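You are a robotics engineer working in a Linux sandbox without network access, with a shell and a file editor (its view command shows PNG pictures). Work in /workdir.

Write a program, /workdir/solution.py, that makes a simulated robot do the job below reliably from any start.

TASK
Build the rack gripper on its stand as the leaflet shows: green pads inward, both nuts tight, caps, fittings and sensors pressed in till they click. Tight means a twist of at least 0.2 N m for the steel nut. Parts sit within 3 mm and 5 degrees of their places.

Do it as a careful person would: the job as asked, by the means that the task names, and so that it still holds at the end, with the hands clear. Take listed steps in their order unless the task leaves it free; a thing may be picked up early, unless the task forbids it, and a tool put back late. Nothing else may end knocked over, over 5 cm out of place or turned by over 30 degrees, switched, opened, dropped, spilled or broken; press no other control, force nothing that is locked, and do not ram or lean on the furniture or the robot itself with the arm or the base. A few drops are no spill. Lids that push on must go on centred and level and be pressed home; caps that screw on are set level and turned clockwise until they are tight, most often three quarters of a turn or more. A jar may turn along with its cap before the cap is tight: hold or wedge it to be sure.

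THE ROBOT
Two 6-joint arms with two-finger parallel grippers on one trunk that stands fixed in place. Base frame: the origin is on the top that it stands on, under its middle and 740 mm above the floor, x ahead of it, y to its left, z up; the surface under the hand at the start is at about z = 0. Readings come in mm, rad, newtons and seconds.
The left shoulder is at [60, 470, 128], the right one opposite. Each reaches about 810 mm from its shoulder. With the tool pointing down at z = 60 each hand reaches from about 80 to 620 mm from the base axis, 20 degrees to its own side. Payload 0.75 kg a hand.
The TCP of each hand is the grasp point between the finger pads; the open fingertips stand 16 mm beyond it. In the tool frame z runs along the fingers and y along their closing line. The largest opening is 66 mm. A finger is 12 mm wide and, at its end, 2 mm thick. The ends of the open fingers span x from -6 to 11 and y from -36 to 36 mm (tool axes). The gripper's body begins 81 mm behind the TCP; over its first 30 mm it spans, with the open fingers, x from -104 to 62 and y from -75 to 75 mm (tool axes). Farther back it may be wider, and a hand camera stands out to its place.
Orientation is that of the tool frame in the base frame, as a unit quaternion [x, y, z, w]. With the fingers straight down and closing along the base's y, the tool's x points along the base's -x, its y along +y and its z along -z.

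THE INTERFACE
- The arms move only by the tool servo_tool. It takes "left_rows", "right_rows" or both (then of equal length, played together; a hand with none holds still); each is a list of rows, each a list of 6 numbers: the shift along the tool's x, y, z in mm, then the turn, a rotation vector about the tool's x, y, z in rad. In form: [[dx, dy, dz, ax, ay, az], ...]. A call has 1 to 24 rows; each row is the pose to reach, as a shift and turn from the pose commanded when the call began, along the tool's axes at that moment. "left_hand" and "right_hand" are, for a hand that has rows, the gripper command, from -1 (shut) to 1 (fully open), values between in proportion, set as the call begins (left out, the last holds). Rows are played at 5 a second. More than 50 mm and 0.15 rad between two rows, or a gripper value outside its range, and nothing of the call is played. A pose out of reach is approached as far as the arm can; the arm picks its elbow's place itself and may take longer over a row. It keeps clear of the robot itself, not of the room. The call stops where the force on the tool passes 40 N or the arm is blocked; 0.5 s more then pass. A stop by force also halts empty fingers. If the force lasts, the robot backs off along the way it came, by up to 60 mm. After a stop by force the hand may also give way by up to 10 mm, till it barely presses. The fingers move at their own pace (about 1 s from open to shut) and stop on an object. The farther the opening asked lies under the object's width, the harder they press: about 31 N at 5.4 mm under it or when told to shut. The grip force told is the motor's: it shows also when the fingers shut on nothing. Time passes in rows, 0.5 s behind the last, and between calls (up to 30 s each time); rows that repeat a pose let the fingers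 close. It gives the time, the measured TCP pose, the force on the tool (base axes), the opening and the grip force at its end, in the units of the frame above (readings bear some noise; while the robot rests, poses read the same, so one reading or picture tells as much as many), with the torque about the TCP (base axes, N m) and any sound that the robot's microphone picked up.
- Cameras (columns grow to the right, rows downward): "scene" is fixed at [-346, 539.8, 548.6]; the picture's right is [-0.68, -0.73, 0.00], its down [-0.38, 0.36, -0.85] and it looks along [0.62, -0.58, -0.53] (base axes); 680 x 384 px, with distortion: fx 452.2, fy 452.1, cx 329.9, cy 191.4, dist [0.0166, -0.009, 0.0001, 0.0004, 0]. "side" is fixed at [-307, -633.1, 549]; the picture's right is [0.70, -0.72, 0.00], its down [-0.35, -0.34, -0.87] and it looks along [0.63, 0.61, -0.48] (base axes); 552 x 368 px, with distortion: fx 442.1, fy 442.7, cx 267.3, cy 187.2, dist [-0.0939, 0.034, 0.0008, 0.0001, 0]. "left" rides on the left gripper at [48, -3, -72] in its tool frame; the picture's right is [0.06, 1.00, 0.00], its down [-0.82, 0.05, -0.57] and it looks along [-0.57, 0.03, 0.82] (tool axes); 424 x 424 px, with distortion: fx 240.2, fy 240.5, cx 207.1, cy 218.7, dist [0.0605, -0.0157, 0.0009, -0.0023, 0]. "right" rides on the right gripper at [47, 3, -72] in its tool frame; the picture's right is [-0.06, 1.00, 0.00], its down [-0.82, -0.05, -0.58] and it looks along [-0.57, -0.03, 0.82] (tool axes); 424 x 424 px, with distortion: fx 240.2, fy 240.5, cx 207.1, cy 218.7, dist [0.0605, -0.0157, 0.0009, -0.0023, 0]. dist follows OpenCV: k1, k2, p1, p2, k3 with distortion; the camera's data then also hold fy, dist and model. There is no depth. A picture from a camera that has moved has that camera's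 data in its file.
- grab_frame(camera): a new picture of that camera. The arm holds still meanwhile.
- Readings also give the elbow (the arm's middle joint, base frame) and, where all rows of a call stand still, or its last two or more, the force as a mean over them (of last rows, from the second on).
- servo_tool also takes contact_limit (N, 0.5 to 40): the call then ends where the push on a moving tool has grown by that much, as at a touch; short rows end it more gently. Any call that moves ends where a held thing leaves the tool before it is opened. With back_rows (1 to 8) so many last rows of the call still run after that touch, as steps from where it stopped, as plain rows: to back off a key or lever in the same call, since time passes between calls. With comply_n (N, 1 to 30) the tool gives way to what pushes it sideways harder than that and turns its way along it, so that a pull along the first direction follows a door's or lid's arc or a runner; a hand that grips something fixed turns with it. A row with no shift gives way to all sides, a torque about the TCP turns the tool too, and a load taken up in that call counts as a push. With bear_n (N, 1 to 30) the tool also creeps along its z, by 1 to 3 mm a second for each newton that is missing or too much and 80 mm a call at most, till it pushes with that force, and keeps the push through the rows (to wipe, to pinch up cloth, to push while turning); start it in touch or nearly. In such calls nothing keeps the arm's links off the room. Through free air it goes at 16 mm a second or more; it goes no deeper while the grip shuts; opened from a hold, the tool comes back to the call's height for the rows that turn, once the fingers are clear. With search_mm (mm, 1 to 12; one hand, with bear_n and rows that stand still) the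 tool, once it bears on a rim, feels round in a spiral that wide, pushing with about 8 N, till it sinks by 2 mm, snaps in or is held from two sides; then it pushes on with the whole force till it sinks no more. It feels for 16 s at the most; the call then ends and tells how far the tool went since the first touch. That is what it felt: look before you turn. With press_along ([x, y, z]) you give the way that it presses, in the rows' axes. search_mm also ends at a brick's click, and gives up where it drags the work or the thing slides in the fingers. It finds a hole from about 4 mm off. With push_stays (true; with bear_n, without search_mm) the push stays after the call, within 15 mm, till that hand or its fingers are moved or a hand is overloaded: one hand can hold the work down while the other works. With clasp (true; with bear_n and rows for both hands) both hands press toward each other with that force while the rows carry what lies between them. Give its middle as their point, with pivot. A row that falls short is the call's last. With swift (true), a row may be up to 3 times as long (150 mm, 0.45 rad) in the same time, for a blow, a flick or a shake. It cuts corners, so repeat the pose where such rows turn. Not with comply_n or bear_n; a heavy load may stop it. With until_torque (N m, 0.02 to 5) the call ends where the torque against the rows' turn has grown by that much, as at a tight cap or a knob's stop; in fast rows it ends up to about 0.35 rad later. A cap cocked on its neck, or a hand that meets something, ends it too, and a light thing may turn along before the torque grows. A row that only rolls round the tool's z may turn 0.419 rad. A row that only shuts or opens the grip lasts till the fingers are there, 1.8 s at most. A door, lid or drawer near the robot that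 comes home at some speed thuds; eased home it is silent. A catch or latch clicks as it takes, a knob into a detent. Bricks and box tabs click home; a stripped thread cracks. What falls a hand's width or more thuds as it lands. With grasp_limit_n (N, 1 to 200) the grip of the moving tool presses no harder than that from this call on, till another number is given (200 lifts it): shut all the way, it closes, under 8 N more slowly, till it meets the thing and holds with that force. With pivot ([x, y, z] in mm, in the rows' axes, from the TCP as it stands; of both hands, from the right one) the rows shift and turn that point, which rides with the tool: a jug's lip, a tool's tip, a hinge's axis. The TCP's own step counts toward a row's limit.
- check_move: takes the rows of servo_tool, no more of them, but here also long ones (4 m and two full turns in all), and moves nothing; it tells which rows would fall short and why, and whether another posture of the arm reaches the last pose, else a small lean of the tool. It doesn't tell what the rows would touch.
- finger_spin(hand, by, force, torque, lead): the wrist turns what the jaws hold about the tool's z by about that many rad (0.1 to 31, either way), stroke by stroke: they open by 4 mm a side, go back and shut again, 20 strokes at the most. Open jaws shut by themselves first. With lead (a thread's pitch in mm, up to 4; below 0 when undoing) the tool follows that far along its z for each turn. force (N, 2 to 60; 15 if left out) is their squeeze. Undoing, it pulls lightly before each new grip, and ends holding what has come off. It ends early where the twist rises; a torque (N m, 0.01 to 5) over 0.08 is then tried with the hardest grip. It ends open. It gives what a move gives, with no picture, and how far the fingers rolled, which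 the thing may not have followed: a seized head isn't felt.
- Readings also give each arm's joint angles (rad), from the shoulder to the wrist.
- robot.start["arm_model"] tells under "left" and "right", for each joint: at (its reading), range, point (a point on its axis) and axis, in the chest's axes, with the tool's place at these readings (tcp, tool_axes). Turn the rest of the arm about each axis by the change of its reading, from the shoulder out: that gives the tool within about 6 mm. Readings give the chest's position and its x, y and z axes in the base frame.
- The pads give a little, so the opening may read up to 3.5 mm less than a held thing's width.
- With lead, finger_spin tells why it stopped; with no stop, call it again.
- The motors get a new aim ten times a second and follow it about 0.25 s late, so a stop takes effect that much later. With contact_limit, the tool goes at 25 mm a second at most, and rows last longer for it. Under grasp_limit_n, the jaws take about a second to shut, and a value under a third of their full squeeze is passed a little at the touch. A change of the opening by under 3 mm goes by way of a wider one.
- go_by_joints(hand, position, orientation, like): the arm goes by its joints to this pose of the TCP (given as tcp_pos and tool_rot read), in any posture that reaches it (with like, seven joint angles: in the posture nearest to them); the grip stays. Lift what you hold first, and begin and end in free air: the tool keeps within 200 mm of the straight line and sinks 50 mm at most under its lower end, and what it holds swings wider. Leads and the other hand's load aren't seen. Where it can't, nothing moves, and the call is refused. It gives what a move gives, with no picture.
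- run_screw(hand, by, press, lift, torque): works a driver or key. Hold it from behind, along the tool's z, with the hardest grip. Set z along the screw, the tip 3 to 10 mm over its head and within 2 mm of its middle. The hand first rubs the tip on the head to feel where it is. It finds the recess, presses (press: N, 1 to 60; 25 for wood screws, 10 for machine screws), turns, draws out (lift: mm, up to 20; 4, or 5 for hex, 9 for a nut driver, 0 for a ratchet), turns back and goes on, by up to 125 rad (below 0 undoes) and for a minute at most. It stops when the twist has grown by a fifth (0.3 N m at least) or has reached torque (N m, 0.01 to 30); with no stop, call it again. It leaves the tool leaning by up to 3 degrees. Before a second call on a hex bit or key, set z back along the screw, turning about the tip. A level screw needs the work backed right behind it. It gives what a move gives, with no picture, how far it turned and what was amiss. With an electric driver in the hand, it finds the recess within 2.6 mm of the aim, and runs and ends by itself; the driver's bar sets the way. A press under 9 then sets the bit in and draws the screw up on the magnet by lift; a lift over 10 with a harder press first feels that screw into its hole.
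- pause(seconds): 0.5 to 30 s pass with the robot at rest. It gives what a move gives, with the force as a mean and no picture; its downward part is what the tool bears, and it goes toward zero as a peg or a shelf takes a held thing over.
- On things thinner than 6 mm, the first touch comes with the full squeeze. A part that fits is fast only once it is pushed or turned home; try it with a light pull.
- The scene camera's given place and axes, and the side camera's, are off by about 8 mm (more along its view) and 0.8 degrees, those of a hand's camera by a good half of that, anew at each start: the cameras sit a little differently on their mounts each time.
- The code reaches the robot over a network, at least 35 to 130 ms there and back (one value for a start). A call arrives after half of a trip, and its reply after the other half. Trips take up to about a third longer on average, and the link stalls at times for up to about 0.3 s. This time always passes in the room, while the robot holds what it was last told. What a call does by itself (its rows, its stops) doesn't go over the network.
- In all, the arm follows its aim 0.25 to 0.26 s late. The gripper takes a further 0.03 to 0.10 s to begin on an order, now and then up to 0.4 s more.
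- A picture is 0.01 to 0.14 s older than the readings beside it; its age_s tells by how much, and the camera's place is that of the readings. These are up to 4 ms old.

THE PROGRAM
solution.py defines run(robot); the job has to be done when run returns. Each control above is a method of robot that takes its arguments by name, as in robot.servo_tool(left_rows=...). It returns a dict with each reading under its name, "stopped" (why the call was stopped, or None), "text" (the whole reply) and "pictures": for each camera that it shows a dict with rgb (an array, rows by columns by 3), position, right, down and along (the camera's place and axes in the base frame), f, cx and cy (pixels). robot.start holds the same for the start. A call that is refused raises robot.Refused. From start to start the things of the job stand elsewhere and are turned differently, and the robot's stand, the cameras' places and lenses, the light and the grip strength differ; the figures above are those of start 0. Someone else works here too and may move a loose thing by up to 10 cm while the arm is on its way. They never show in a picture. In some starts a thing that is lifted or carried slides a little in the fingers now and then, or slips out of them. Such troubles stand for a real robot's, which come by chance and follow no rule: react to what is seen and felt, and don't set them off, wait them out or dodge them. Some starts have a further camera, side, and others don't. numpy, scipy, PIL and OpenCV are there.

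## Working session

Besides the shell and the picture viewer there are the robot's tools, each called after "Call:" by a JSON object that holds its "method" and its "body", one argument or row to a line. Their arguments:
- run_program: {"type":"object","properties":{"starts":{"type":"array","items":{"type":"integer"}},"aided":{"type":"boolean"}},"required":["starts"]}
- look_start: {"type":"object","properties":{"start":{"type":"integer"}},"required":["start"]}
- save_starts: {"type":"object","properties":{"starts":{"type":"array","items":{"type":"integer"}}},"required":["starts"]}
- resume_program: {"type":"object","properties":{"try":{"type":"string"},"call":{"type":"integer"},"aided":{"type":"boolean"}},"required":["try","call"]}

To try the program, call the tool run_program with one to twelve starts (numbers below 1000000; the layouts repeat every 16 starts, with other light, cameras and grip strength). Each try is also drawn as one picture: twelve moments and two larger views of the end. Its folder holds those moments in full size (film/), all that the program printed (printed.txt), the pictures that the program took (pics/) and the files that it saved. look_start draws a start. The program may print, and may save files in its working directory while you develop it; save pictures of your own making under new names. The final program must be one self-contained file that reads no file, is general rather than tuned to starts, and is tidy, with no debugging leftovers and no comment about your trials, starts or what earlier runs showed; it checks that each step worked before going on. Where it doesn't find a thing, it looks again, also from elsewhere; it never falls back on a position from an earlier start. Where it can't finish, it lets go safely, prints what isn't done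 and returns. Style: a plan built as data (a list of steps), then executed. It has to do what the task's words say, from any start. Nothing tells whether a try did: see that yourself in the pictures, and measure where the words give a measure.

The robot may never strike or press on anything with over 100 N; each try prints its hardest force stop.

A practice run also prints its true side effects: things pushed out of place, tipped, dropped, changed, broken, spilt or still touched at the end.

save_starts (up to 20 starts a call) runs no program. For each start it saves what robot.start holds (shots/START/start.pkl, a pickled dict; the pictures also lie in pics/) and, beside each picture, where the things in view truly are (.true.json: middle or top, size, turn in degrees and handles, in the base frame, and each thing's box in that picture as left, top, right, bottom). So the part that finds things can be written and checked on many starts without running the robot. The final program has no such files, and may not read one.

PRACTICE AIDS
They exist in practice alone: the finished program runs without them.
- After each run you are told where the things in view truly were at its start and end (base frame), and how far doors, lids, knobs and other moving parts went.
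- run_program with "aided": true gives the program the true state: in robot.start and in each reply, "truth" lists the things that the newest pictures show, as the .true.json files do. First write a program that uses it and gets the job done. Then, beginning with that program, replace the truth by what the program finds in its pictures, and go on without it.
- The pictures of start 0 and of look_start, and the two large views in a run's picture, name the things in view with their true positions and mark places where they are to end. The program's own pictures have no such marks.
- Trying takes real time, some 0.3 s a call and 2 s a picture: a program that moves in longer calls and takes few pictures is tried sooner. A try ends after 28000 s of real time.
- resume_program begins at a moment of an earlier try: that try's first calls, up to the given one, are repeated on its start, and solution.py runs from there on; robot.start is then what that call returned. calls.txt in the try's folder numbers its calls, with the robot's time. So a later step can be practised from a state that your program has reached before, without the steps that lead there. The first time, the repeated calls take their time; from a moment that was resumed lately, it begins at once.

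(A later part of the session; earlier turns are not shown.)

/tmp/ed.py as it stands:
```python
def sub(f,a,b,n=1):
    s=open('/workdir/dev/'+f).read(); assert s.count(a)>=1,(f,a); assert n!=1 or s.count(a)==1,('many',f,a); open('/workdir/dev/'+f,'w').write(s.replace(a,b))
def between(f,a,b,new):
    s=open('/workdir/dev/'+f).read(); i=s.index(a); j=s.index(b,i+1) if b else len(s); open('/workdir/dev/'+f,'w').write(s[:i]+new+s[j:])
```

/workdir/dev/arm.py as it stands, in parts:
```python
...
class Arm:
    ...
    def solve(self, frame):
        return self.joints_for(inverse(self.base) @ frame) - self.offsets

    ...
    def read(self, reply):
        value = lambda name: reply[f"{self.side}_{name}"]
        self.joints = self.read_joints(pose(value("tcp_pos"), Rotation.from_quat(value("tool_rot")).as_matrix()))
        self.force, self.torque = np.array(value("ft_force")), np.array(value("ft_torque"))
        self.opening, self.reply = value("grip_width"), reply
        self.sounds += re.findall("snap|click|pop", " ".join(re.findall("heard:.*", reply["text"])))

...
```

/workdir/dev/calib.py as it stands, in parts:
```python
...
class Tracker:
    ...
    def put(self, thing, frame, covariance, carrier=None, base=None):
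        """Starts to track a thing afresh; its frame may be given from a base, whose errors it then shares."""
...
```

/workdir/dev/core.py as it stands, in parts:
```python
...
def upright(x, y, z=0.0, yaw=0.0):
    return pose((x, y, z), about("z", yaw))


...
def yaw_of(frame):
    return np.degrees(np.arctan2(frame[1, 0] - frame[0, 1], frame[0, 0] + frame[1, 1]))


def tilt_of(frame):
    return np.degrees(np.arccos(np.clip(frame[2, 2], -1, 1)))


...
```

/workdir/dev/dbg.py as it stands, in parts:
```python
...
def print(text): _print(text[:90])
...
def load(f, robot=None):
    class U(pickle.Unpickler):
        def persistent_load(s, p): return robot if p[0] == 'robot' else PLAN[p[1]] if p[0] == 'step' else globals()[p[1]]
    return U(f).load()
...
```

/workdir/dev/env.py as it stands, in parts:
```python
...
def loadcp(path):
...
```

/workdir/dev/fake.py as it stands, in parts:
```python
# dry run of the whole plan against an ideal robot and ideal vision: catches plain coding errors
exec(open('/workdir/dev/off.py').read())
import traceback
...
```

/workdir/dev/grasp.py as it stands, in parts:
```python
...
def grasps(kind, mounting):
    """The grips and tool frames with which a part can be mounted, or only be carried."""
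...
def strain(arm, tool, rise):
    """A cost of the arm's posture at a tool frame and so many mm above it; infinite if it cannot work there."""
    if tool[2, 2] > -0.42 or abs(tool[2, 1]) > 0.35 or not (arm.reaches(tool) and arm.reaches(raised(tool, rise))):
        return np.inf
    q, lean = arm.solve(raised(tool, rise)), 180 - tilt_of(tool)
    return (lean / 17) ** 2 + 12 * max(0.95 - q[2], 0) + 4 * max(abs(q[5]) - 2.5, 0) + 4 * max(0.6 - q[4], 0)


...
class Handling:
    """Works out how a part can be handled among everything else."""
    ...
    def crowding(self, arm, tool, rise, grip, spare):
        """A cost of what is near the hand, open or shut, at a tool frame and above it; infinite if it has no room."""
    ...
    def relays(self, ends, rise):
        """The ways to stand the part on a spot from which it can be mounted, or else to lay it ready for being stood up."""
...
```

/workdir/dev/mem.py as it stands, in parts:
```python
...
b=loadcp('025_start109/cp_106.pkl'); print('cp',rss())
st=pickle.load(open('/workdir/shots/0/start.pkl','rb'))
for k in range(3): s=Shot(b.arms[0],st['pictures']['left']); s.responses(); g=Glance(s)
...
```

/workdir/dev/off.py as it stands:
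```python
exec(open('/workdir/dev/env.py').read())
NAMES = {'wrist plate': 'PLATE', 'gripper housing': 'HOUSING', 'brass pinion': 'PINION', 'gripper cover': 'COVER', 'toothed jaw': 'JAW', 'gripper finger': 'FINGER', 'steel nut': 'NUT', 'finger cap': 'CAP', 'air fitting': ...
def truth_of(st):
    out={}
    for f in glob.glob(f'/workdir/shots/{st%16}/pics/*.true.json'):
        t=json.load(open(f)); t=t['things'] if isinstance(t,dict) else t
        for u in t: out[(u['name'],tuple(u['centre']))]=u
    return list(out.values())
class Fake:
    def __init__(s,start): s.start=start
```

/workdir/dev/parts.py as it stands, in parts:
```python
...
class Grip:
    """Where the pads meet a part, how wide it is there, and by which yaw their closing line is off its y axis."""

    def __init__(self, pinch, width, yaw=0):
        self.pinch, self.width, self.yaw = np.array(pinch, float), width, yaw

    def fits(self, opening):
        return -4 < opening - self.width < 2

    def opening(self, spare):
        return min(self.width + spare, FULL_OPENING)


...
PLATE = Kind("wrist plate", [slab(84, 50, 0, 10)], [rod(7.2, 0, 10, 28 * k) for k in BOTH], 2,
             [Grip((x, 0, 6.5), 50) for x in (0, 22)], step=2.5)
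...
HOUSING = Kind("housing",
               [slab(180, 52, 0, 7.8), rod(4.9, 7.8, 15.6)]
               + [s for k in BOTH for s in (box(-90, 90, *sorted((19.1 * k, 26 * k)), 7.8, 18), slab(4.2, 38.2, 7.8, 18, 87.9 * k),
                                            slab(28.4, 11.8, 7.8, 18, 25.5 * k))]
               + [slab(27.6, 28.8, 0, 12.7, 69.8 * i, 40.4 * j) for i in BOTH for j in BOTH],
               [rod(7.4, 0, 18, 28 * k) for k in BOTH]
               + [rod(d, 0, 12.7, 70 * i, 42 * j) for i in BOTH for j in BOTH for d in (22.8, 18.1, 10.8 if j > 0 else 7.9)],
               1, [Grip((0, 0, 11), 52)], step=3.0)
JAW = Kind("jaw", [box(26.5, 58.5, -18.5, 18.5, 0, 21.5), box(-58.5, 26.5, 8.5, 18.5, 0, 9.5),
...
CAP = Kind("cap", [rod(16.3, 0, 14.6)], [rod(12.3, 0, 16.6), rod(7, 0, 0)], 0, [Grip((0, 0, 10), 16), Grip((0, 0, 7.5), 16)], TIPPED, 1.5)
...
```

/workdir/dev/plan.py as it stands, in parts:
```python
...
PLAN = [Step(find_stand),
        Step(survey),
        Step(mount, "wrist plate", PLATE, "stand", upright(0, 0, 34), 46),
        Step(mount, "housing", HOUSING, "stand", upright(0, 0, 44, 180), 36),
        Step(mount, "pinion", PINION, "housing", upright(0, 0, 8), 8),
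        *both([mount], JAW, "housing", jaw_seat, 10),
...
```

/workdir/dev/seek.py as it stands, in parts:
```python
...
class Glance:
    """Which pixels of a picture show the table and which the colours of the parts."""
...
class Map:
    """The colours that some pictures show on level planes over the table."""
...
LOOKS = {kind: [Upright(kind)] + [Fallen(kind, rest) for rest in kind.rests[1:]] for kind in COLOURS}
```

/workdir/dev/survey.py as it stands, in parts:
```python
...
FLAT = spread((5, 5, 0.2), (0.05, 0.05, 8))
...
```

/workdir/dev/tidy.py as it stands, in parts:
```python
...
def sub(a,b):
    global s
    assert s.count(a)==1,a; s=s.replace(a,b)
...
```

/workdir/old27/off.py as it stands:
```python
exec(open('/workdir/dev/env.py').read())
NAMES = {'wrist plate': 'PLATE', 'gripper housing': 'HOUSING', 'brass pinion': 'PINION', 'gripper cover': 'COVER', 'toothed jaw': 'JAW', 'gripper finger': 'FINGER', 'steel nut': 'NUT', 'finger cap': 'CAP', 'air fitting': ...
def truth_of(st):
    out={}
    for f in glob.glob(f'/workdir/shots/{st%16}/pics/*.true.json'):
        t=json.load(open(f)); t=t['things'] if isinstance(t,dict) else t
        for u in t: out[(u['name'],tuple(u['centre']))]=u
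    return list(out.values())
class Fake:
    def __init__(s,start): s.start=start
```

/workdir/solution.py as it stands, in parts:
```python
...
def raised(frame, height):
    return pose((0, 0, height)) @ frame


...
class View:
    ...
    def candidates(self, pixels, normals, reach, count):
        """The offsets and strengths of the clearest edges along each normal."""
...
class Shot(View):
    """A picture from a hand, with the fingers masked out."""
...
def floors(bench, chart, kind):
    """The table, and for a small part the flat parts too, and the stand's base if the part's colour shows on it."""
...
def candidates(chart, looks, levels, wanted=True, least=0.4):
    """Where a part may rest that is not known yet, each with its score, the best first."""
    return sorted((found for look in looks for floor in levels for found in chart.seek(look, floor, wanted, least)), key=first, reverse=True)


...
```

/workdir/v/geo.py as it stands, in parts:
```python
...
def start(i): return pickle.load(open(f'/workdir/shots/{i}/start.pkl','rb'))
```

```bash
cd /workdir; cat dev/grasp.py; cat dev/plan.py
```

```text
# ---------------------------------------------------------------- choosing a grasp

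MOUNTING_LEANS = {NUT: (0,), CAP: (0, 20, -20, 25, -25), SENSOR: (0, 10, -10, 20, -20, 30, -30)}
USUAL_LEANS = (0, 10, -10, 20, -20)
ANY_LEANS = (*range(-140, 141, 10), -135, -45, 45, 135)
RELAY_COST = {SENSOR: 7, FITTING: 4, FINGER: 3}


@cache
def finger_skins(*openings):
    return np.concatenate([side for opening in openings for side in both_fingers(FINGER_SKIN, opening)])


def grasp_frame(kind, grip, yaw, lean):
    """The tool's frame in that of a part; a leaning tool grips higher, so that its tips come no lower."""
    rise = 5 * (np.cos(np.radians(lean)) - 1) + 7 * abs(np.sin(np.radians(lean)))
    pad = PAD * (0, 1, 1) if kind is NUT else PAD
    return pose(grip.pinch + (0, 0, rise), tool_down(grip.yaw + yaw, lean)) @ pose(-pad)


@cache
def grasps(kind, mounting):
    """The grips and tool frames with which a part can be mounted, or only be carried."""
    grips = kind.grips[:1] if mounting else kind.grips
    leans = MOUNTING_LEANS.get(kind, USUAL_LEANS) if mounting else ANY_LEANS
    yaws = (0, 180) if kind.repeats == 1 and not (mounting and kind is FINGER) else (0,)
    return [(grip, frame) for grip in grips for yaw in yaws for lean in leans for frame in [grasp_frame(kind, grip, yaw, lean)]
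            if kind.shape.gap(carry(frame, PALM_SKIN)).min() > 7 and kind.shape.gap(carry(frame, finger_skins(grip.width + 3))).min() > 0.4]


def tips_height(tool):
    return carry(tool, [(-2, 0, 16.3), (10, 0, 16.3)])[:, 2].min()


def strain(arm, tool, rise):
    """A cost of the arm's posture at a tool frame and so many mm above it; infinite if it cannot work there."""
    if tool[2, 2] > -0.42 or abs(tool[2, 1]) > 0.35 or not (arm.reaches(tool) and arm.reaches(raised(tool, rise))):
        return np.inf
    q, lean = arm.solve(raised(tool, rise)), 180 - tilt_of(tool)
    return (lean / 17) ** 2 + 12 * max(0.95 - q[2], 0) + 4 * max(abs(q[5]) - 2.5, 0) + 4 * max(0.6 - q[4], 0)


class Transfer:
    """A way to carry a part: the arm, its grip, its tool in the part's frame, and the frames of the part at both ends."""

    def __init__(self, cost, arm, part, grip, grasp, turn_at_start, end):
        self.cost, self.arm, self.part, self.grip, self.grasp = cost, arm, part, grip, grasp
        self.turn_at_start, self.end = turn_at_start, end

    def over_part(self, height):
        return raised(self.part.frame @ self.turn_at_start @ self.grasp, height)

    def lookout(self):
        return self.over_part(40) @ pose((0, 0, -40))


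class Handling:
    """Works out how a part can be handled among everything else."""

    def __init__(self, bench, part):
        self.bench, self.part, self.kind, self.bodies = bench, part, part.kind, bench.bodies(part)

    def crowding(self, arm, tool, rise, grip, spare):
        """A cost of what is near the hand, open or shut, at a tool frame and above it; infinite if it has no room."""
        opened, fingers = finger_skins(grip.opening(spare)), finger_skins(grip.width - 1, grip.opening(spare))
        tips, cloud = carry(tool, opened[opened[:, 2] > 0]), carry(tool, np.r_[fingers[fingers[:, 2] <= 0], PALM_SKIN])
        if tips[:, 2].min() < -2.5 or cloud[:, 2].min() < 5 or clearance(cloud, self.bodies, 2) < 2:
            return np.inf
        low, cloud = cloud[:, 2].min(), swept(cloud, rise + 35)
        at_tips, at_hand = clearance(swept(tips, rise), self.bodies, 8), clearance(cloud, self.bodies, min(low, 16))
        if at_tips < 0.8 or at_hand < 2:
            return np.inf
        eye, pad = carry(raised(tool, 10), arm.mount[:3, 3]), carry(tool, [PAD, PAD / 3])
        hidden = any(shape.hides(carry(inverse(frame), pad), carry(inverse(frame), eye), 4).any()
                     for shape, frame in self.bodies if shape is FINGER.shape)
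        shunned = clearance(cloud, self.bench.trunk + [(self.bench.clutter, pose())], 22)
        return 4 * hidden + 2 / at_tips + 12 / at_hand + 0.3 * (22 - shunned)

    def cheapest(self, arm, options, rise, grip, spare):
        """The cost and the best of some options, each a cost of its own, a tool frame and a frame of the part."""
        best = (np.inf, None, None)
        for cost, tool, frame in sorted(((cost + strain(arm, tool, rise), tool, frame) for cost, tool, frame in options), key=first):
            if cost + 1 >= best[0] - 1e-6:
                break
            best = min(best, (cost + self.crowding(arm, tool, rise, grip, spare), tool, frame), key=first)
        return best

    def ends(self, frames):
        return [(cost, same) for cost, frame in frames for same in self.kind.turned(frame)]

    def transfers(self, ends, rise, mounting, origin=None):
        """The ways to carry the part to one of these frames, each given with a cost; the best way comes first."""
        origin, ways = self.part.frame if origin is None else origin, []
        starts, ends = self.kind.turned(origin), self.ends(ends)
        for arm in self.bench.arms:
            for grip, grasp in grasps(self.kind, mounting):
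                lifts = [max(1 - tips_height(start @ grasp), 0) for start in starts]
                options = [(0, raised(start @ grasp, lift), start) for start, lift in zip(starts, lifts) if lift < 3.5]
                cost, tool, start = self.cheapest(arm, options, 15, grip, 16)
                if cost < np.inf:
                    held = inverse(start) @ tool
                    more, _, end = self.cheapest(arm, [(more, end @ held, end) for more, end in ends], rise, grip, 8)
                    ways.append(Transfer(cost + more + 0.2 * arm.parked, arm, self.part, grip, held, inverse(origin) @ start, end))
        return sorted((way for way in ways if way.cost < np.inf), key=lambda way: way.cost)

    def spots(self, rest, count=6):
        """Frames on the table between the arms at which the part has room in a rest, the best first."""
        bodies = self.bodies + [(self.bench.clutter, pose())]
        size = np.linalg.norm(carry(rest, self.kind.shape.points)[:, :2], axis=1).max()
        spots = [(x, y) for x in range(110, 480, 20) for y in range(-200, 201, 20)]
        rooms = [clearance(np.array([[x, y, z] for z in (5, 30, 60, 90)]), bodies, size + 55) - size for x, y in spots]
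        rooms = [min([room] + [norm(spot - miss) - size - 15 for miss in self.bench.misses[-6:]]) for spot, room in zip(spots, rooms)]
        merits = [room - 0.3 * max(max(np.hypot(*(spot - arm.shoulder[:2])) for arm in self.bench.arms) - 530, 0)
                  for spot, room in zip(spots, rooms)]
        chosen = []
        for index in np.argsort(merits)[::-1]:
            if rooms[index] > 14 and len(chosen) < count and all(norm(np.subtract(spots[index], spot)) > 45 for spot in chosen):
                chosen.append(spots[index])
        repeats = self.kind.repeats if tilt_of(rest) < 1 or tilt_of(rest) > 179 else 1
        return [(0, upright(x, y, 0, yaw) @ rest) for x, y in chosen for yaw in (range(0, 360 // repeats, 45) if repeats else (0,))]

    def stops(self, spots, ends, rise, mounting):
        """Those of some spots from which the part can be carried on to one of these ends, each with the cost of that."""
        stops = [(way.cost + RELAY_COST.get(self.kind, 2), spot) for _, spot in spots for way in self.transfers(ends, rise, mounting, spot)[:1]]
        return sorted(stops, key=first)[:12]

    def relays(self, ends, rise):
        """The ways to stand the part on a spot from which it can be mounted, or else to lay it ready for being stood up."""
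        stops = self.stops(self.spots(pose()), ends, rise, True)
        ways, tilt = self.transfers(stops, 15, False), tilt_of(self.part.frame)
        if tilt > 45:
            lying = self.kind.rests[1] if tilt > 150 else self.kind.rest_near(self.part.frame)
            if not any(way.cost < stops[0][0] + 24 for way in ways):
                ways += self.transfers(self.stops(self.spots(lying, 3), stops[:3], 15, False), 15, False)
            ways = ways or self.transfers(self.spots(lying), 15, False)
        return ways


def first_permitted(bench, ways):
    """The best of some ways that the robot's own body does not bar."""
    for way in sorted(ways, key=lambda way: way.cost)[:30]:
        if bench.permits(way.arm, way.lookout(), way.over_part(0)):
            return way
    return None


# ---------------------------------------------------------------- the plan

TROUBLES_PER_STEP = 10
FAULTS = (Trouble, ArithmeticError, LookupError, ValueError)


class Step:
    """An action on a part whose seat is given from a base and which starts to enter that seat so many mm above it."""

    def __init__(self, action, name=None, kind=None, base=None, seat=None, entry=0.0):
        self.action, self.name, self.kind, self.base, self.seat, self.entry = action, name, kind, base, seat, entry

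    def __str__(self):
        return self.action.__name__.replace("_", " ") + (f": {self.name}" if self.name else "")


def both(actions, kind, base, seat, entry=0.0):
    return [Step(action, f"{end} {kind.name}", kind, base.format(end), seat(k), entry)
            for end, k in (("left", -1), ("right", 1)) for action in actions]


def jaw_seat(k):
    return upright(23.5 * k, 0, 8, 90 - 90 * k)


PLAN = [Step(find_stand),
        Step(survey),
        Step(mount, "wrist plate", PLATE, "stand", upright(0, 0, 34), 46),
        Step(mount, "housing", HOUSING, "stand", upright(0, 0, 44, 180), 36),
        Step(mount, "pinion", PINION, "housing", upright(0, 0, 8), 8),
        *both([mount], JAW, "housing", jaw_seat, 10),
        *both([centre], JAW, "housing", jaw_seat),
        Step(mount, "cover", COVER, "stand", upright(0, 0, 62), 18),
        *both([start_on_its_stud, tighten], NUT, "stand", lambda k: upright(-28 * k, 0, 70), 10),
        *both([mount], FINGER, "{} jaw", lambda k: FINGER_SEAT, 19.5),
        *both([plug_in, press_home], CAP, "{} finger", lambda k: CAP_SEAT, 9.5),
        *both([centre], JAW, "housing", jaw_seat),
        *both([plug_in, press_home], FITTING, "housing", lambda k: upright(70 * k, -42, 4), 8.5),
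        *both([plug_in, press_home], SENSOR, "housing", lambda k: upright(70 * k, 42, 2), 11)]


def empty_hands(bench):
    """Sets down whatever a hand still holds, and notes where a part has left it."""
    for arm in bench.arms:
        if arm.load and arm.holds_load():
            put_back(bench, arm)
        elif arm.load:
            part, arm.load = arm.load, None
            bench.lose(part, carry(arm.tool(), PAD))


def restore_order(bench, step):
    """After a trouble: empties the hands, looks for lost parts and sees that a finger still stands ready for its cap."""
    empty_hands(bench)
    while bench.lost:
        search(bench, *bench.lost.pop())
    if step.kind is CAP and step.name not in bench.built:
        review(bench, step.base)


def withdraw(bench):
    """Leaves the work with empty hands, as far as the arms can."""
    for action in [empty_hands] * 2 + [Bench.make_way] * 2:
        try:
            action(bench)
        except (*FAULTS, bench.robot.Refused) as trouble:
            print(f"While withdrawing: {trouble}")


def run(robot):
    robot = Counted(robot)
    bench = restore(robot, RESUME) if RESUME else Bench(robot)
    troubles, in_order = Counter(), True
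    while pending := [step for step in PLAN[:UPTO] if step not in bench.done]:
        step = pending[0]
        say('#####', step)
        try:
            if in_order:
                step.action(bench, step)
                bench.done.append(step)
                truth(bench, step); checkpoint(bench, str(step)); bench.glances = None
            else:
                restore_order(bench, step)
            in_order = True
        except (*FAULTS, robot.Refused) as trouble:
            print(f"{step}: {trouble}")
            say('TROUBLE', trouble); truth(bench, step, True); checkpoint(bench, 'trouble')
            troubles[step] += 4 if isinstance(trouble, NotFound) else 1
            in_order = False
            if troubles[step] >= TROUBLES_PER_STEP:
                break
    withdraw(bench)
    print("Not done: " + ", ".join(map(str, pending)) if pending else "The gripper is built.")
```

```bash
cd /workdir; cat dev/seek.py | cut -c1-170; grep -n -A40 "^def pick_up\|^def take\b\|^def grip_part\|^def fetch" dev/work.py | cut -c1-170 | head -120
```

```text
# ---------------------------------------------------------------- seeking parts by their colours

CELL = 2.0
TABLE_AREA = (-170, 770, -590, 530)
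TABLE_TINT = np.array([-0.11, 0.09])
COLOURS = {STAND: "plain", HOUSING: "grey", PLATE: "orange", COVER: "black", SENSOR: "yellow", PINION: "yellow",
           CAP: "red", FITTING: "blue", JAW: "plain", NUT: "grey", FINGER: "grey"}
PAINTED_FROM = {SENSOR: 33, FITTING: 21}


def ramp(value, start, end):
    return np.clip((value - start) / (end - start), 0, 1)


class Glance:
    """Which pixels of a picture show the table and which the colours of the parts."""

    def __init__(self, shot):
        self.arm, self.joints, self.focus, self.centre, self.free = shot.arm, shot.joints, shot.focus, shot.centre, shot.free
        logs = np.log(np.maximum(shot.rgb, 0) + 6)
        tints = np.dstack([logs[..., 0] - logs[..., 1], logs[..., 2] - logs[..., 1], logs.mean(2)])
        bluest = tints[shot.free & (np.abs(tints[..., :2] - TABLE_TINT).max(2) < 0.3) & (tints[..., 2] > 3.7)]
        blueness = bluest[:, 1] - bluest[:, 0]
        table = np.median(bluest[blueness > np.percentile(blueness, 90) - 0.09], 0) if len(bluest) else np.zeros(3)
        red, blue, bright = np.moveaxis(tints - table, 2, 0)
        neutral = ramp(red - blue, 0.06, 0.12) * ramp(red - blue, 0.5, 0.35)
        other = np.maximum(ramp(np.hypot(red, blue), 0.05, 0.09), ramp(bright, -0.7, -0.95))
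        self.colours = {name: np.uint8(255 * share) for name, share in {
            "table": 1 - other,
            "other": other,
            "plain": neutral,
            "grey": neutral * ramp(bright, -1.05, -0.8),
            "black": ramp(bright, -0.55, -0.8) * ramp(np.abs(red - blue), 0.6, 0.45),
            "orange": ramp(red, 0.4, 0.55) * ramp(blue, -0.35, -0.55),
            "red": ramp(red, 0.4, 0.7) * ramp(blue + 0.3 * red, -0.15, 0),
            "yellow": ramp(blue, -0.25, -0.45) * ramp(red, 0.65, 0.5) * ramp(red, -0.05, 0.05),
            "blue": ramp(blue - red, 0.15, 0.4),
            "warm": ramp(red - blue, -0.2, 0.7)}.items()}

    @property
    def camera(self):
        return self.arm.tool(self.joints) @ self.arm.mount


class Floor:
    """A level surface on which parts may rest: its colour, its height and its free cells."""

    def __init__(self, colour="table", height=0, cells=True):
        self.colour, self.height, self.cells = colour, height, cells


class Map:
    """The colours that some pictures show on level planes over the table."""

    def __init__(self, glances):
        self.glances, self.corner, self.layers = glances, np.array(TABLE_AREA[::2], float), {}
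        self.size = (int((TABLE_AREA[1] - TABLE_AREA[0]) / CELL), int((TABLE_AREA[3] - TABLE_AREA[2]) / CELL))
        self.x, self.y = np.meshgrid(*(np.float32(low + CELL * np.arange(count)) for low, count in zip(self.corner, self.size)))

    def layer(self, colour, height):
        """The share of the pictures that show a colour at a height, the near and steep ones counting most."""
        if (colour, height) not in self.layers:
            total, weights = np.zeros((2,) + self.x.shape, np.float32)
            for glance in self.glances:
                camera = np.float32(glance.camera)
                plane = inverse(camera) @ pose((*self.corner, height)) @ np.diag([CELL, CELL, 1, 1])
                lens = np.array([[glance.focus[0], 0, glance.centre[0]], [0, glance.focus[1], glance.centre[1]], [0, 0, 1]])
                share, free = (cv2.warpPerspective(picture, lens @ plane[:3, [0, 1, 3]], self.size, flags=cv2.INTER_LINEAR | cv2.WARP_INVERSE_MAP)
                               for picture in (glance.colours[colour], np.uint8(glance.free)))
                dx, dy, dz = self.x - camera[0, 3], self.y - camera[1, 3], height - camera[2, 3]
                ahead = dx * camera[0, 2] + dy * camera[1, 2] + dz * camera[2, 2] > 0
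                weight = free * ahead * (300 * dz / (dx ** 2 + dy ** 2 + dz ** 2 + 100 ** 2)) ** 2
                total, weights = total + weight * share / 255, weights + weight
            self.layers[colour, height] = total / (weights + 0.02)
        return self.layers[colour, height]

    def vacant(self, bodies, margin):
        """The cells that lie clear of these bodies."""
        taken = np.zeros(self.x.shape, np.uint8)
        for shape, frame in bodies:
            for corners in shape.corners():
                cv2.fillConvexPoly(taken, cv2.convexHull(np.int32(np.round((carry(frame, corners)[:, :2] - self.corner) / CELL))), 1)
        return cv2.distanceTransform(1 - taken, cv2.DIST_L2, 3) > margin / CELL

    def around(self, place, radius):
        return np.hypot(self.x - place[0], self.y - place[1]) < radius

    def over(self, floor, colour, height):
        """A layer at a height over a floor, whose own colour counts as table; where other things stand it counts partly."""
        if (floor, colour, height) not in self.layers:
            taken, shown = np.logical_not(floor.cells), self.layer(colour, height + floor.height)
            if colour != "table":
                shown = np.minimum(shown, 1 - 0.6 * taken)
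            else:
                shown = np.maximum(shown + self.layer(floor.colour, height + floor.height) * (floor.colour != "table"), 0.7 * taken)
            self.layers[floor, colour, height] = shown
        return self.layers[floor, colour, height]

    def likeness(self, look, cells, yaw, floor):
        """How well a look suits the pictures over these cells of a floor, turned by a yaw."""
        result = 1.0
        for patches in look.groups:
            score = 0
            for colour, height, points, weight in patches:
                steps = np.round(points @ about("z", yaw)[:2, :2].T / CELL).astype(int) @ (1, self.size[0])
                score = score + weight * self.over(floor, colour, height).take(cells[:, None] + steps, mode="clip").mean(1)
            result = result * np.clip(score, 0, 1)
        return result

    def seek(self, look, floor, wanted=True, least=0.25):
        """The frames at which a part with some look may rest in the wanted cells of a floor, each with its score, the best first."""
        kind, (colour, height, *_), lift = look.kind, look.groups[0][0], floor.height
        wanted = wanted & floor.cells & (cv2.blur(self.layer(colour, height + lift), (look.reach, look.reach)) > 12 / look.reach ** 2)
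        if floor.colour == "table":
            wanted &= cv2.blur(self.layer("table", height), (int(1.5 * kind.shape.high[1]) + 15,) * 2) > 0.15
        if look.repeats:
            wanted[1::2] = wanted[:, 1::2] = False
        cells, yaws = np.flatnonzero(wanted), np.arange(0, 360 / look.repeats, 6) if look.repeats else [0]
        scores = np.array([self.likeness(look, cells, yaw, floor) for yaw in yaws])
        best, places, found = scores.max(0), np.c_[self.x.take(cells), self.y.take(cells)], []
        while len(found) < 4 and best.max(initial=0) > least:
            at = best.argmax()
            frame = upright(*places[at], lift, yaws[scores[:, at].argmax()]) @ look.rest
            found.append((float(best[at]), frame))
            best[at] = best[kind.shape.gap(carry(inverse(frame), np.c_[places, np.full(len(places), lift + 2)])) < 12] = 0
        return found

    def clutter(self, bodies):
        """Whatever else stands on the table beyond the robot's own place: the room through which no picture shows the table."""
        filled, levels = self.vacant(bodies, 22) & (self.x > 150), []
        for height in range(0, 150, 10):
            filled = filled & (self.layer("other", height) > 0.8)
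            filled = cv2.morphologyEx(np.uint8(filled), cv2.MORPH_OPEN, np.ones((5, 5), np.uint8)) > 0
            levels.append(filled[::3, ::3].T)
            del self.layers["other", height]
        return Hull(np.dstack(levels), (*self.corner, 0), (3 * CELL, 3 * CELL, 10))


def thinned(points, count):
    return points[np.random.default_rng(0).permutation(len(points))[:count]]


def disc(x, y, radius):
    points = np.mgrid[-radius:radius + 1, -radius:radius + 1].reshape(2, -1).T
    return thinned(points[np.linalg.norm(points, axis=1) <= radius], 50) + (x, y)


@cache
def filling(kind, lowest=0):
    """Points spread through a part, from a height on."""
    points = np.random.default_rng(0).uniform(kind.shape.low, kind.shape.high, (12000, 3))
    return points[kind.shape.holds(points) & (points[:, 2] > lowest)]


class Upright:
    """How a part shows on level planes: groups of patches that all have to be seen, its top faces and the table around."""

    def __init__(self, kind):
        anchor = kind.grips[0].pinch * (1, 1, 0) if kind.grips else np.zeros(3)
        self.kind, self.rest, self.repeats, self.reach, shape = kind, pose(-anchor), kind.repeats, 9, kind.shape
        points = np.mgrid[shape.low[0] - 14:shape.high[0] + 14, shape.low[1] - 14:shape.high[1] + 14].reshape(2, -1).T
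        levels = np.unique(np.r_[shape.boxes[:, 5], shape.rods[:, 4]])
        gaps = np.array([shape.gap(np.c_[points, np.full(len(points), level - 0.01)]) for level in levels])
        tops, away, points = np.max((gaps == 0) * levels[:, None], 0), gaps.min(0), points - anchor[:2]
        levels = [level for level in levels if (tops == level).sum() > 0.12 * (tops > 0).sum()] if kind.repeats else levels[-1:]
        self.groups = [[(COLOURS[kind], round(level), thinned(points[tops == level], 80), 1 / len(levels)) for level in levels],
                       [("table", round(levels[0]), thinned(points[(away > 3) & (away < 11)], 120), 1.1)]]
        if kind is HOUSING:
            ports = {side: np.concatenate([disc(70 * k, 42 * side, 12) for k in BOTH]) for side in BOTH}
            self.groups.append([("other", 13, ports[1], 0.3)] + [("warm", 13, ports[side], 6 * side) for side in BOTH])


class Fallen:
    """How a part shows in another rest: its colour where it is painted, no table within it, and the table around."""

    def __init__(self, kind, rest):
        self.kind, self.rest, self.repeats, self.reach = kind, rest, int(tilt_of(rest) < 170), 21
        body, painted = carry(rest, filling(kind)), carry(rest, filling(kind, PAINTED_FROM.get(kind, 0)))
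        points = np.mgrid[-75:75:2, -45:45:2].reshape(2, -1).T
        away = np.linalg.norm(points[:, None] - body[None, :500, :2], axis=2).min(1)
        height = round(body[:, 2].mean())
        self.groups = [[(COLOURS[kind], round(painted[:, 2].mean()), painted[:80, :2], 1.15)],
                       [("other", height, body[:80, :2], 1.05)],
                       [("table", height, thinned(points[(away > 5) & (away < 13)], 120), 1.1)]]


LOOKS = {kind: [Upright(kind)] + [Fallen(kind, rest) for rest in kind.rests[1:]] for kind in COLOURS}
241:def fetch(bench, step):
242-    """Picks up a part for a step, by way of a spot between the arms if need be; what is in its way is put aside first."""
243-    base, rise = bench.built[step.base], step.entry + 8
244-    for _ in range(7):
245-        if not any(part.kind is step.kind for part in bench.loose) and not search(bench, step.kind):
246-            raise NotFound(f"no {step.kind.name} was found")
247-        parts, ends = [part for part in bench.loose if part.kind is step.kind], [(0, base.frame @ step.seat)]
248-        direct = [way for part in parts if tilt_of(part.frame) < 45 for way in Handling(bench, part).transfers(ends, rise, True)]
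249-        way = (first_permitted(bench, [way for way in direct if way.cost < 7])
250-               or first_permitted(bench, direct + [way for part in parts for way in Handling(bench, part).relays(ends, rise)]))
251-        in_the_way = neighbours(bench, way.part, 5, way.grip.width) if way else neighbours(bench, parts[0], 60, FULL_OPENING)
252-        if way: say('way', way in direct, way.arm.side, way.cost, 'lean', tilt_of(way.grasp @ pose(rotation=DOWN)), 'yaw', yaw_of(way.end @ way.grasp @ pose(rotation=
253-        if in_the_way:
254-            put_aside(bench, in_the_way[0])
255-        elif way in direct:
256-            seat = inverse(base.frame) @ way.end
257-            pick(bench, way)
258-            return Placing(bench, way.arm, base, seat), inverse(way.grasp)
259-        elif way:
260-            carry_to_spot(bench, way)
261-        else:
262-            bench.misses.append(step.kind.middle(parts[0].frame)[:2])
263-            bench.lose(parts[0], step.kind.middle(parts[0].frame))
264-            break
265-    raise Trouble(f"no way was found to carry the {step.kind.name}")
266-
267-
268-# ---------------------------------------------------------------- the actions
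269-
270-ROLL_RANGE = 2.85
271-FINGER_SEAT = upright(45, 0, 21.5)
272-CAP_SEAT = upright(-8.5, 0, 10)
273-
274-
275-def on_its_seat(bench, part, shots):
276-    """Tells whether one of some pictures shows a mounted part within a few mm and degrees of where it should be."""
277-    for shot in shots:
278-        match = max((bench.find(shot, part, slack) for slack in (0.0, ANYHOW)), key=lambda match: match.score)
279-        off = np.abs(difference(bench.tracker.expect(shot, part)[0], match.frame)) * (1, 1, 1, 1, 1, part.kind.repeats > 0)
280-        say('   CHECK', round(match.score, 2), match.count, off * (1, 1, 1, 57, 57, 57))
281-        if match.count > 25 and match.score > 0.36 and (off < (5, 3.5, 4, 0.14, 0.14, 0.14)).all():
```

```bash
cd /workdir/dev; cat > t29.py <<'E'
import time,resource
exec(open('/workdir/dev/off.py').read())
fs=sorted(glob.glob('/workdir/runs/033_start159/cp_*.pkl'),key=lambda f:int(f.split('cp_')[1][:-4]))
b=loadcp(fs[2].split('runs/')[1]); print(fs[:4],list(b.built))
h=[p for p in b.loose if p.kind is HOUSING][0]; print(h.frame[:3,3],yaw_of(h.frame), [ (f[:3,3]) for s,f in b.trunk])
step=PLAN[3]; ends=[(0,b.built['stand'].frame@step.seat)]
HOUSING.grips=[Grip((x,0,11),52) for x in (0,40)]+[Grip((-40,0,11),52)]
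for place,yaw in (((130,346),yaw_of(h.frame)),((115,355),yaw_of(h.frame)),((150,350),yaw_of(h.frame)+40),((160,340),yaw_of(h.frame)-40)):
    b.tracker.put(h,upright(*place,0,yaw),FLAT); H=Handling(b,h); arm=b.arms[0]
    print('==',place,yaw)
    for grip,g in grasps(HOUSING,False):
        t=h.frame@g
        if t[2,2]>-0.42: continue
        s=strain(arm,t,15); c=H.crowding(arm,t,15,grip,16)
        if place==(130,346) and abs(tilt_of(t)-180)<35: print(grip.pinch[0],round(180-tilt_of(t)),np.round(t[:3,2],1),round(s,1),round(c,1),np.round(arm.solve(t),2))
    t0=time.time(); w=H.relays(ends,44); print([(round(x.cost,1),x.grip.pinch[0],x.arm.side) for x in w[:6]],time.time()-t0)
E
timeout 100 python3 t29.py; grep -n "JOINT_LOW\b.*=\|JOINT_HIGH.*=" *.py | head -3; grep -n -A32 "^def pick" work.py | cut -c1-170
```

```text
['/workdir/runs/033_start159/cp_13.pkl', '/workdir/runs/033_start159/cp_162.pkl', '/workdir/runs/033_start159/cp_220.pkl', '/workdir/runs/033_start159/cp_273.pkl'] ['stand', 'wrist plate']
[166. 302.   0.] -167.99999999999997 [array([0., 0., 0.]), array([  5.,   0., 110.]), array([ 60., 470.,   0.]), array([  60., -470.,    0.])]
== (130, 346) -167.99999999999997
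0.0 30 [ 0.5  0.1 -0.9] 3.1 inf [-1.82 -0.29  2.79  0.58  0.97  0.71]
0.0 20 [ 0.3  0.1 -0.9] 1.4 inf [-1.6  -0.41  2.8   0.45  0.88  1.02]
0.0 10 [ 0.2  0.  -1. ] 0.3 inf [-1.35 -0.47  2.8   0.24  0.82  1.42]
0.0 0 [ 0.  0. -1.] 0.0 inf [-1.09 -0.46  2.78 -0.    0.81  1.84]
0.0 10 [-0.2 -0.  -1. ] 0.3 inf [-0.86 -0.39  2.74 -0.2   0.88  2.2 ]
0.0 20 [-0.3 -0.1 -0.9] 1.4 inf [-0.69 -0.28  2.69 -0.33  0.97  2.46]
0.0 30 [-0.5 -0.1 -0.9] 3.6 inf [-0.56 -0.15  2.63 -0.4   1.08  2.65]
0.0 30 [-0.5 -0.1 -0.9] 3.1 inf [-0.54 -0.12  2.62 -0.4   1.07 -0.48]
0.0 20 [-0.3 -0.1 -0.9] 1.4 inf [-0.66 -0.26  2.68 -0.32  0.97 -0.65]
0.0 10 [-0.2 -0.  -1. ] 0.3 inf [-0.83 -0.37  2.73 -0.2   0.87 -0.91]
0.0 0 [ 0.  0. -1.] 0.0 inf [-1.05 -0.45  2.77 -0.    0.81 -1.26]
0.0 10 [ 0.2  0.  -1. ] 0.3 inf [-1.31 -0.47  2.79  0.24  0.81 -1.68]
0.0 20 [ 0.3  0.1 -0.9] 1.4 inf [-1.56 -0.42  2.8   0.45  0.88 -2.08]
0.0 30 [ 0.5  0.1 -0.9] 3.1 inf [-1.78 -0.31  2.79  0.58  0.97 -2.4 ]
40.0 30 [ 0.5  0.1 -0.9] 3.1 inf [-2.02 -0.22  2.72  0.48  1.02  0.58]
40.0 20 [ 0.3  0.1 -0.9] 1.4 inf [-1.86 -0.35  2.76  0.39  0.93  0.82]
40.0 10 [ 0.2  0.  -1. ] 0.3 inf [-1.64 -0.44  2.78  0.22  0.86  1.15]
40.0 0 [ 0.  0. -1.] 0.0 inf [-1.38 -0.48  2.79  0.    0.82  1.56]
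40.0 10 [-0.2 -0.  -1. ] 0.3 inf [-1.11 -0.45  2.78 -0.22  0.86  1.97]
40.0 20 [-0.3 -0.1 -0.9] 1.4 inf [-0.89 -0.36  2.76 -0.38  0.94  2.3 ]
40.0 30 [-0.5 -0.1 -0.9] 3.1 inf [-0.72 -0.23  2.72 -0.48  1.04  2.54]
40.0 30 [-0.5 -0.1 -0.9] 3.1 inf [-0.69 -0.21  2.71 -0.47  1.03 -0.57]
40.0 20 [-0.3 -0.1 -0.9] 1.4 inf [-0.86 -0.34  2.75 -0.38  0.94 -0.81]
40.0 10 [-0.2 -0.  -1. ] 0.3 inf [-1.07 -0.44  2.78 -0.22  0.86 -1.13]
40.0 0 [ 0.  0. -1.] 0.0 inf [-1.33 -0.48  2.79  0.    0.82 -1.54]
40.0 10 [ 0.2  0.  -1. ] 0.3 inf [-1.59 -0.46  2.78  0.23  0.86 -1.95]
40.0 20 [ 0.3  0.1 -0.9] 1.4 inf [-1.82 -0.37  2.76  0.39  0.94 -2.29]
40.0 30 [ 0.5  0.1 -0.9] 3.1 inf [-2.   -0.24  2.73  0.49  1.03 -2.54]
-40.0 30 [ 0.5  0.1 -0.9] 3.1 inf [-1.55 -0.34  2.83  0.69  0.88  0.88]
-40.0 20 [ 0.3  0.1 -0.9] 1.4 inf [-1.32 -0.43  2.81  0.5   0.79  1.26]
-40.0 10 [ 0.2  0.  -1. ] 0.3 8.8 [-1.07 -0.44  2.78  0.24  0.76  1.7 ]
-40.0 0 [ 0.  0. -1.] 0.0 7.6 [-0.85 -0.39  2.73 -0.    0.79  2.09]
-40.0 10 [-0.2 -0.  -1. ] 0.3 6.1 [-0.67 -0.3   2.67 -0.17  0.89  2.38]
-40.0 20 [-0.3 -0.1 -0.9] 1.6 5.0 [-0.53 -0.19  2.6  -0.28  1.    2.58]
-40.0 30 [-0.5 -0.1 -0.9] 3.9 4.0 [-0.44 -0.06  2.53 -0.34  1.12  2.72]
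-40.0 30 [-0.5 -0.1 -0.9] 3.1 4.0 [-0.42 -0.04  2.52 -0.34  1.11 -0.41]
-40.0 20 [-0.3 -0.1 -0.9] 1.4 5.0 [-0.52 -0.17  2.59 -0.27  0.99 -0.54]
-40.0 10 [-0.2 -0.  -1. ] 0.3 6.1 [-0.64 -0.28  2.66 -0.17  0.88 -0.73]
-40.0 0 [ 0.  0. -1.] 0.0 7.6 [-0.81 -0.38  2.72 -0.    0.79 -1.02]
-40.0 10 [ 0.2  0.  -1. ] 0.3 8.8 [-1.03 -0.44  2.77  0.24  0.75 -1.41]
-40.0 20 [ 0.3  0.1 -0.9] 1.4 12.1 [-1.28 -0.43  2.81  0.49  0.79 -1.84]
-40.0 30 [ 0.5  0.1 -0.9] 3.1 inf [-1.52 -0.36  2.83  0.69  0.88 -2.23]
[(np.float64(12.8), np.float64(-40.0), 'left'), (np.float64(12.8), np.float64(-40.0), 'left'), (np.float64(13.5), np.float64(-40.0), 'left'), (np.float64(13.5), np.float64(-40.0), 'left'), (np.float64(13.7), np.float64(-40.0), 'left'), (np.float64(13.9), np.float64(-40.0), 'left')] 15.173704147338867
== (115, 355) -167.99999999999997
[] 12.528728485107422
== (150, 350) -127.99999999999997
[(np.float64(10.8), np.float64(40.0), 'left'), (np.float64(10.8), np.float64(40.0), 'left'), (np.float64(10.9), np.float64(40.0), 'left'), (np.float64(11.0), np.float64(40.0), 'left'), (np.float64(12.0), np.float64(40.0), 'left'), (np.float64(12.2), np.float64(40.0), 'left')] 12.243696928024292
== (160, 340) -207.99999999999997
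[(np.float64(6.9), np.float64(0.0), 'left'), (np.float64(6.9), np.float64(-40.0), 'left'), (np.float64(7.6), np.float64(0.0), 'left'), (np.float64(7.6), np.float64(0.0), 'left'), (np.float64(7.6), np.float64(-40.0), 'left'), (np.float64(7.6), np.float64(-40.0), 'left')] 13.521732807159424
arm.py:6:JOINT_LOW = np.array([-2.9, -1.7, 0.2, -2.8, 0.3, -2.95])
arm.py:7:JOINT_HIGH = np.array([2.9, 1.17, 2.95, 2.8, 2.12, 2.95])
62:def pick(bench, way):
63-    """Picks up a loose part and measures how it sits in the fingers, which have centred it between them."""
64-    arm, part = way.arm, way.part
65-    held = take_hold(bench, way, part) if hover(bench, way, part, on_table(part.frame, LYING)) else None
66-    if held is None:
67-        raise missing(bench, part)
68-    slip = difference(pose(PAD), held @ way.grasp @ pose(PAD))
69-    held = nudge(pose(PAD), slip * (1, 0, 1, 0, 1, 0)) @ pose(-PAD) @ inverse(way.grasp)
70-    bench.tracker.put(part, held, about_pads(held, spread((0.6, 0.3, 0.8), (0.6, 1.0, 0.6))), carrier=arm)
71-    arm.load = part
72-    arm.step(raised(arm.tool(), 30))
73-    bench.sight_load(bench.shoot(arm))
74-
75-
76-class Placing:
77-    """Brings the part in a hand onto a seat that is given from a base, or onto the table."""
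78-
79-    def __init__(self, bench, arm, base, seat):
80-        self.bench, self.arm, self.part, self.base, self.seat = bench, arm, arm.load, base, seat
81-        up, pinch = seat[2, :3], arm.grip.pinch
82-        self.foot = pinch - (pinch @ up - (self.part.kind.shape.points @ up).min()) * up
83-
84-    def goal(self, height):
85-        return raised(self.base.frame @ self.seat if self.base else self.seat, height) @ inverse(self.part.frame)
86-
87-    def point(self):
88-        return carry(self.part.frame, self.foot)
89-
90-    def height(self):
91-        return (carry(self.arm.tool(), self.point()) - carry(self.goal(0), self.point()))[2]
92-
93-    def step(self, height):
94-        self.arm.step(self.goal(height), self.point())
```

```bash
cd /workdir/dev; cp ../solution.py old/solution_035.py; python3 - <<'E'
exec(open('/tmp/ed.py').read())
sub('parts.py','''    """Where the pads meet a part, how wide it is there, and by which yaw their closing line is off its y axis."""

    def __init__(self, pinch, width, yaw=0):
        self.pinch, self.width, self.yaw = np.array(pinch, float), width, yaw
''','''    """Where the pads meet a part, how wide it is there, by which yaw their closing line is off its y axis, and a cost."""

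    def __init__(self, pinch, width, yaw=0, cost=0):
        self.pinch, self.width, self.yaw, self.cost = np.array(pinch, float), width, yaw, cost
''')
sub('parts.py',"1, [Grip((0, 0, 11), 52)], step=3.0)","1, [Grip((x, 0, 11), 52, cost=abs(x) / 3) for x in (0, -42, 42)], step=3.0)")
sub('grasp.py',"options = [(0, raised(start @ grasp, lift), start)","options = [(grip.cost, raised(start @ grasp, lift), start)")
sub('seek.py','''        self.colour, self.height, self.cells = colour, height, cells
''','''        self.colour, self.height, self.cells, self.layers = colour, height, cells, {}
''')
sub('seek.py','if (floor, colour, height) not in self.layers:','if (colour, height) not in floor.layers:')
sub('seek.py','''            self.layers[floor, colour, height] = shown
        return self.layers[floor, colour, height]''','''            floor.layers[colour, height] = shown
        return floor.layers[colour, height]''')
E
python3 tidy.py; diff old/solution_035.py ../solution.py; grep -n "Floor(\|\.grips\b" ../solution.py | cut -c1-160
cat > t30.py <<'E'
import time,resource
exec(open('/workdir/dev/off.py').read())
b=loadcp('033_start159/cp_220.pkl')
h=[p for p in b.loose if p.kind is HOUSING][0]; ends=[(0,b.built['stand'].frame@PLAN[3].seat)]
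b.tracker.put(h,upright(130,346,0,-168),FLAT); print([(round(x.cost,1),x.grip.pinch[0]) for x in sorted(Handling(b,h).relays(ends,44),key=lambda w:w.cost)[:3]])
st=pickle.load(open('/workdir/shots/0/start.pkl','rb'))
m=Map([Glance(Shot(b.arms[0],st['pictures']['left']))]); print([len(candidates(m,LOOKS[k],floors(b,m,k),True,0.1)) for k in (CAP,PLATE)])
E
timeout 60 python3 t30.py; cd ..; python3 -c "import solution; print(len(solution.PLAN))"
```

```text
377c377
<     """Where the pads meet a part, how wide it is there, and by which yaw their closing line is off its y axis."""
---
>     """Where the pads meet a part, how wide it is there, by which yaw their closing line is off its y axis, and a cost."""
379,380c379,380
<     def __init__(self, pinch, width, yaw=0):
<         self.pinch, self.width, self.yaw = np.array(pinch, float), width, yaw
---
>     def __init__(self, pinch, width, yaw=0, cost=0):
>         self.pinch, self.width, self.yaw, self.cost = np.array(pinch, float), width, yaw, cost
430c430
<                1, [Grip((0, 0, 11), 52)], step=3.0)
---
>                1, [Grip((x, 0, 11), 52, cost=abs(x) / 3) for x in (0, -42, 42)], step=3.0)
1140c1140
<         self.colour, self.height, self.cells = colour, height, cells
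---
>         self.colour, self.height, self.cells, self.layers = colour, height, cells, {}
1181c1181
<         if (floor, colour, height) not in self.layers:
---
>         if (colour, height) not in floor.layers:
1187,1188c1187,1188
<             self.layers[floor, colour, height] = shown
<         return self.layers[floor, colour, height]
---
>             floor.layers[colour, height] = shown
>         return floor.layers[colour, height]
1564c1564
<                 options = [(0, raised(start @ grasp, lift), start) for start, lift in zip(starts, lifts) if lift < 3.5]
---
>                 options = [(grip.cost, raised(start @ grasp, lift), start) for start, lift in zip(starts, lifts) if lift < 3.5]
397:        self.name, self.repeats, self.grips, self.share = name, repeats, grips, share
1250:        anchor = kind.grips[0].pinch * (1, 1, 0) if kind.grips else np.zeros(3)
1346:            for _, guess in Map([Glance(look_from(bench, arm, frame))]).seek(LOOKS[STAND][0], Floor(), least=0.5)[:2]:
1348:                    for _, place in Map([Glance(shot)]).seek(LOOKS[STAND][0], Floor(), least=0.75)[:1]:
1360:    found = [Floor("table", 0, chart.vacant(bench.bodies(), 3))]
1365:        found.append(Floor(COLOURS[flat.kind], height, ~chart.vacant([(flat.kind.shape, flat.frame)], 1) & chart.vacant(others, 6)))
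1490:    grips = kind.grips[:1] if mounting else kind.grips
1838:            for other in bench.loose if other is not part and other.kind.grips[0].width <= widest}
[(np.float64(26.2), np.float64(-42.0)), (np.float64(26.2), np.float64(-42.0)), (np.float64(26.7), np.float64(-42.0))]
[0, 1]
30
```

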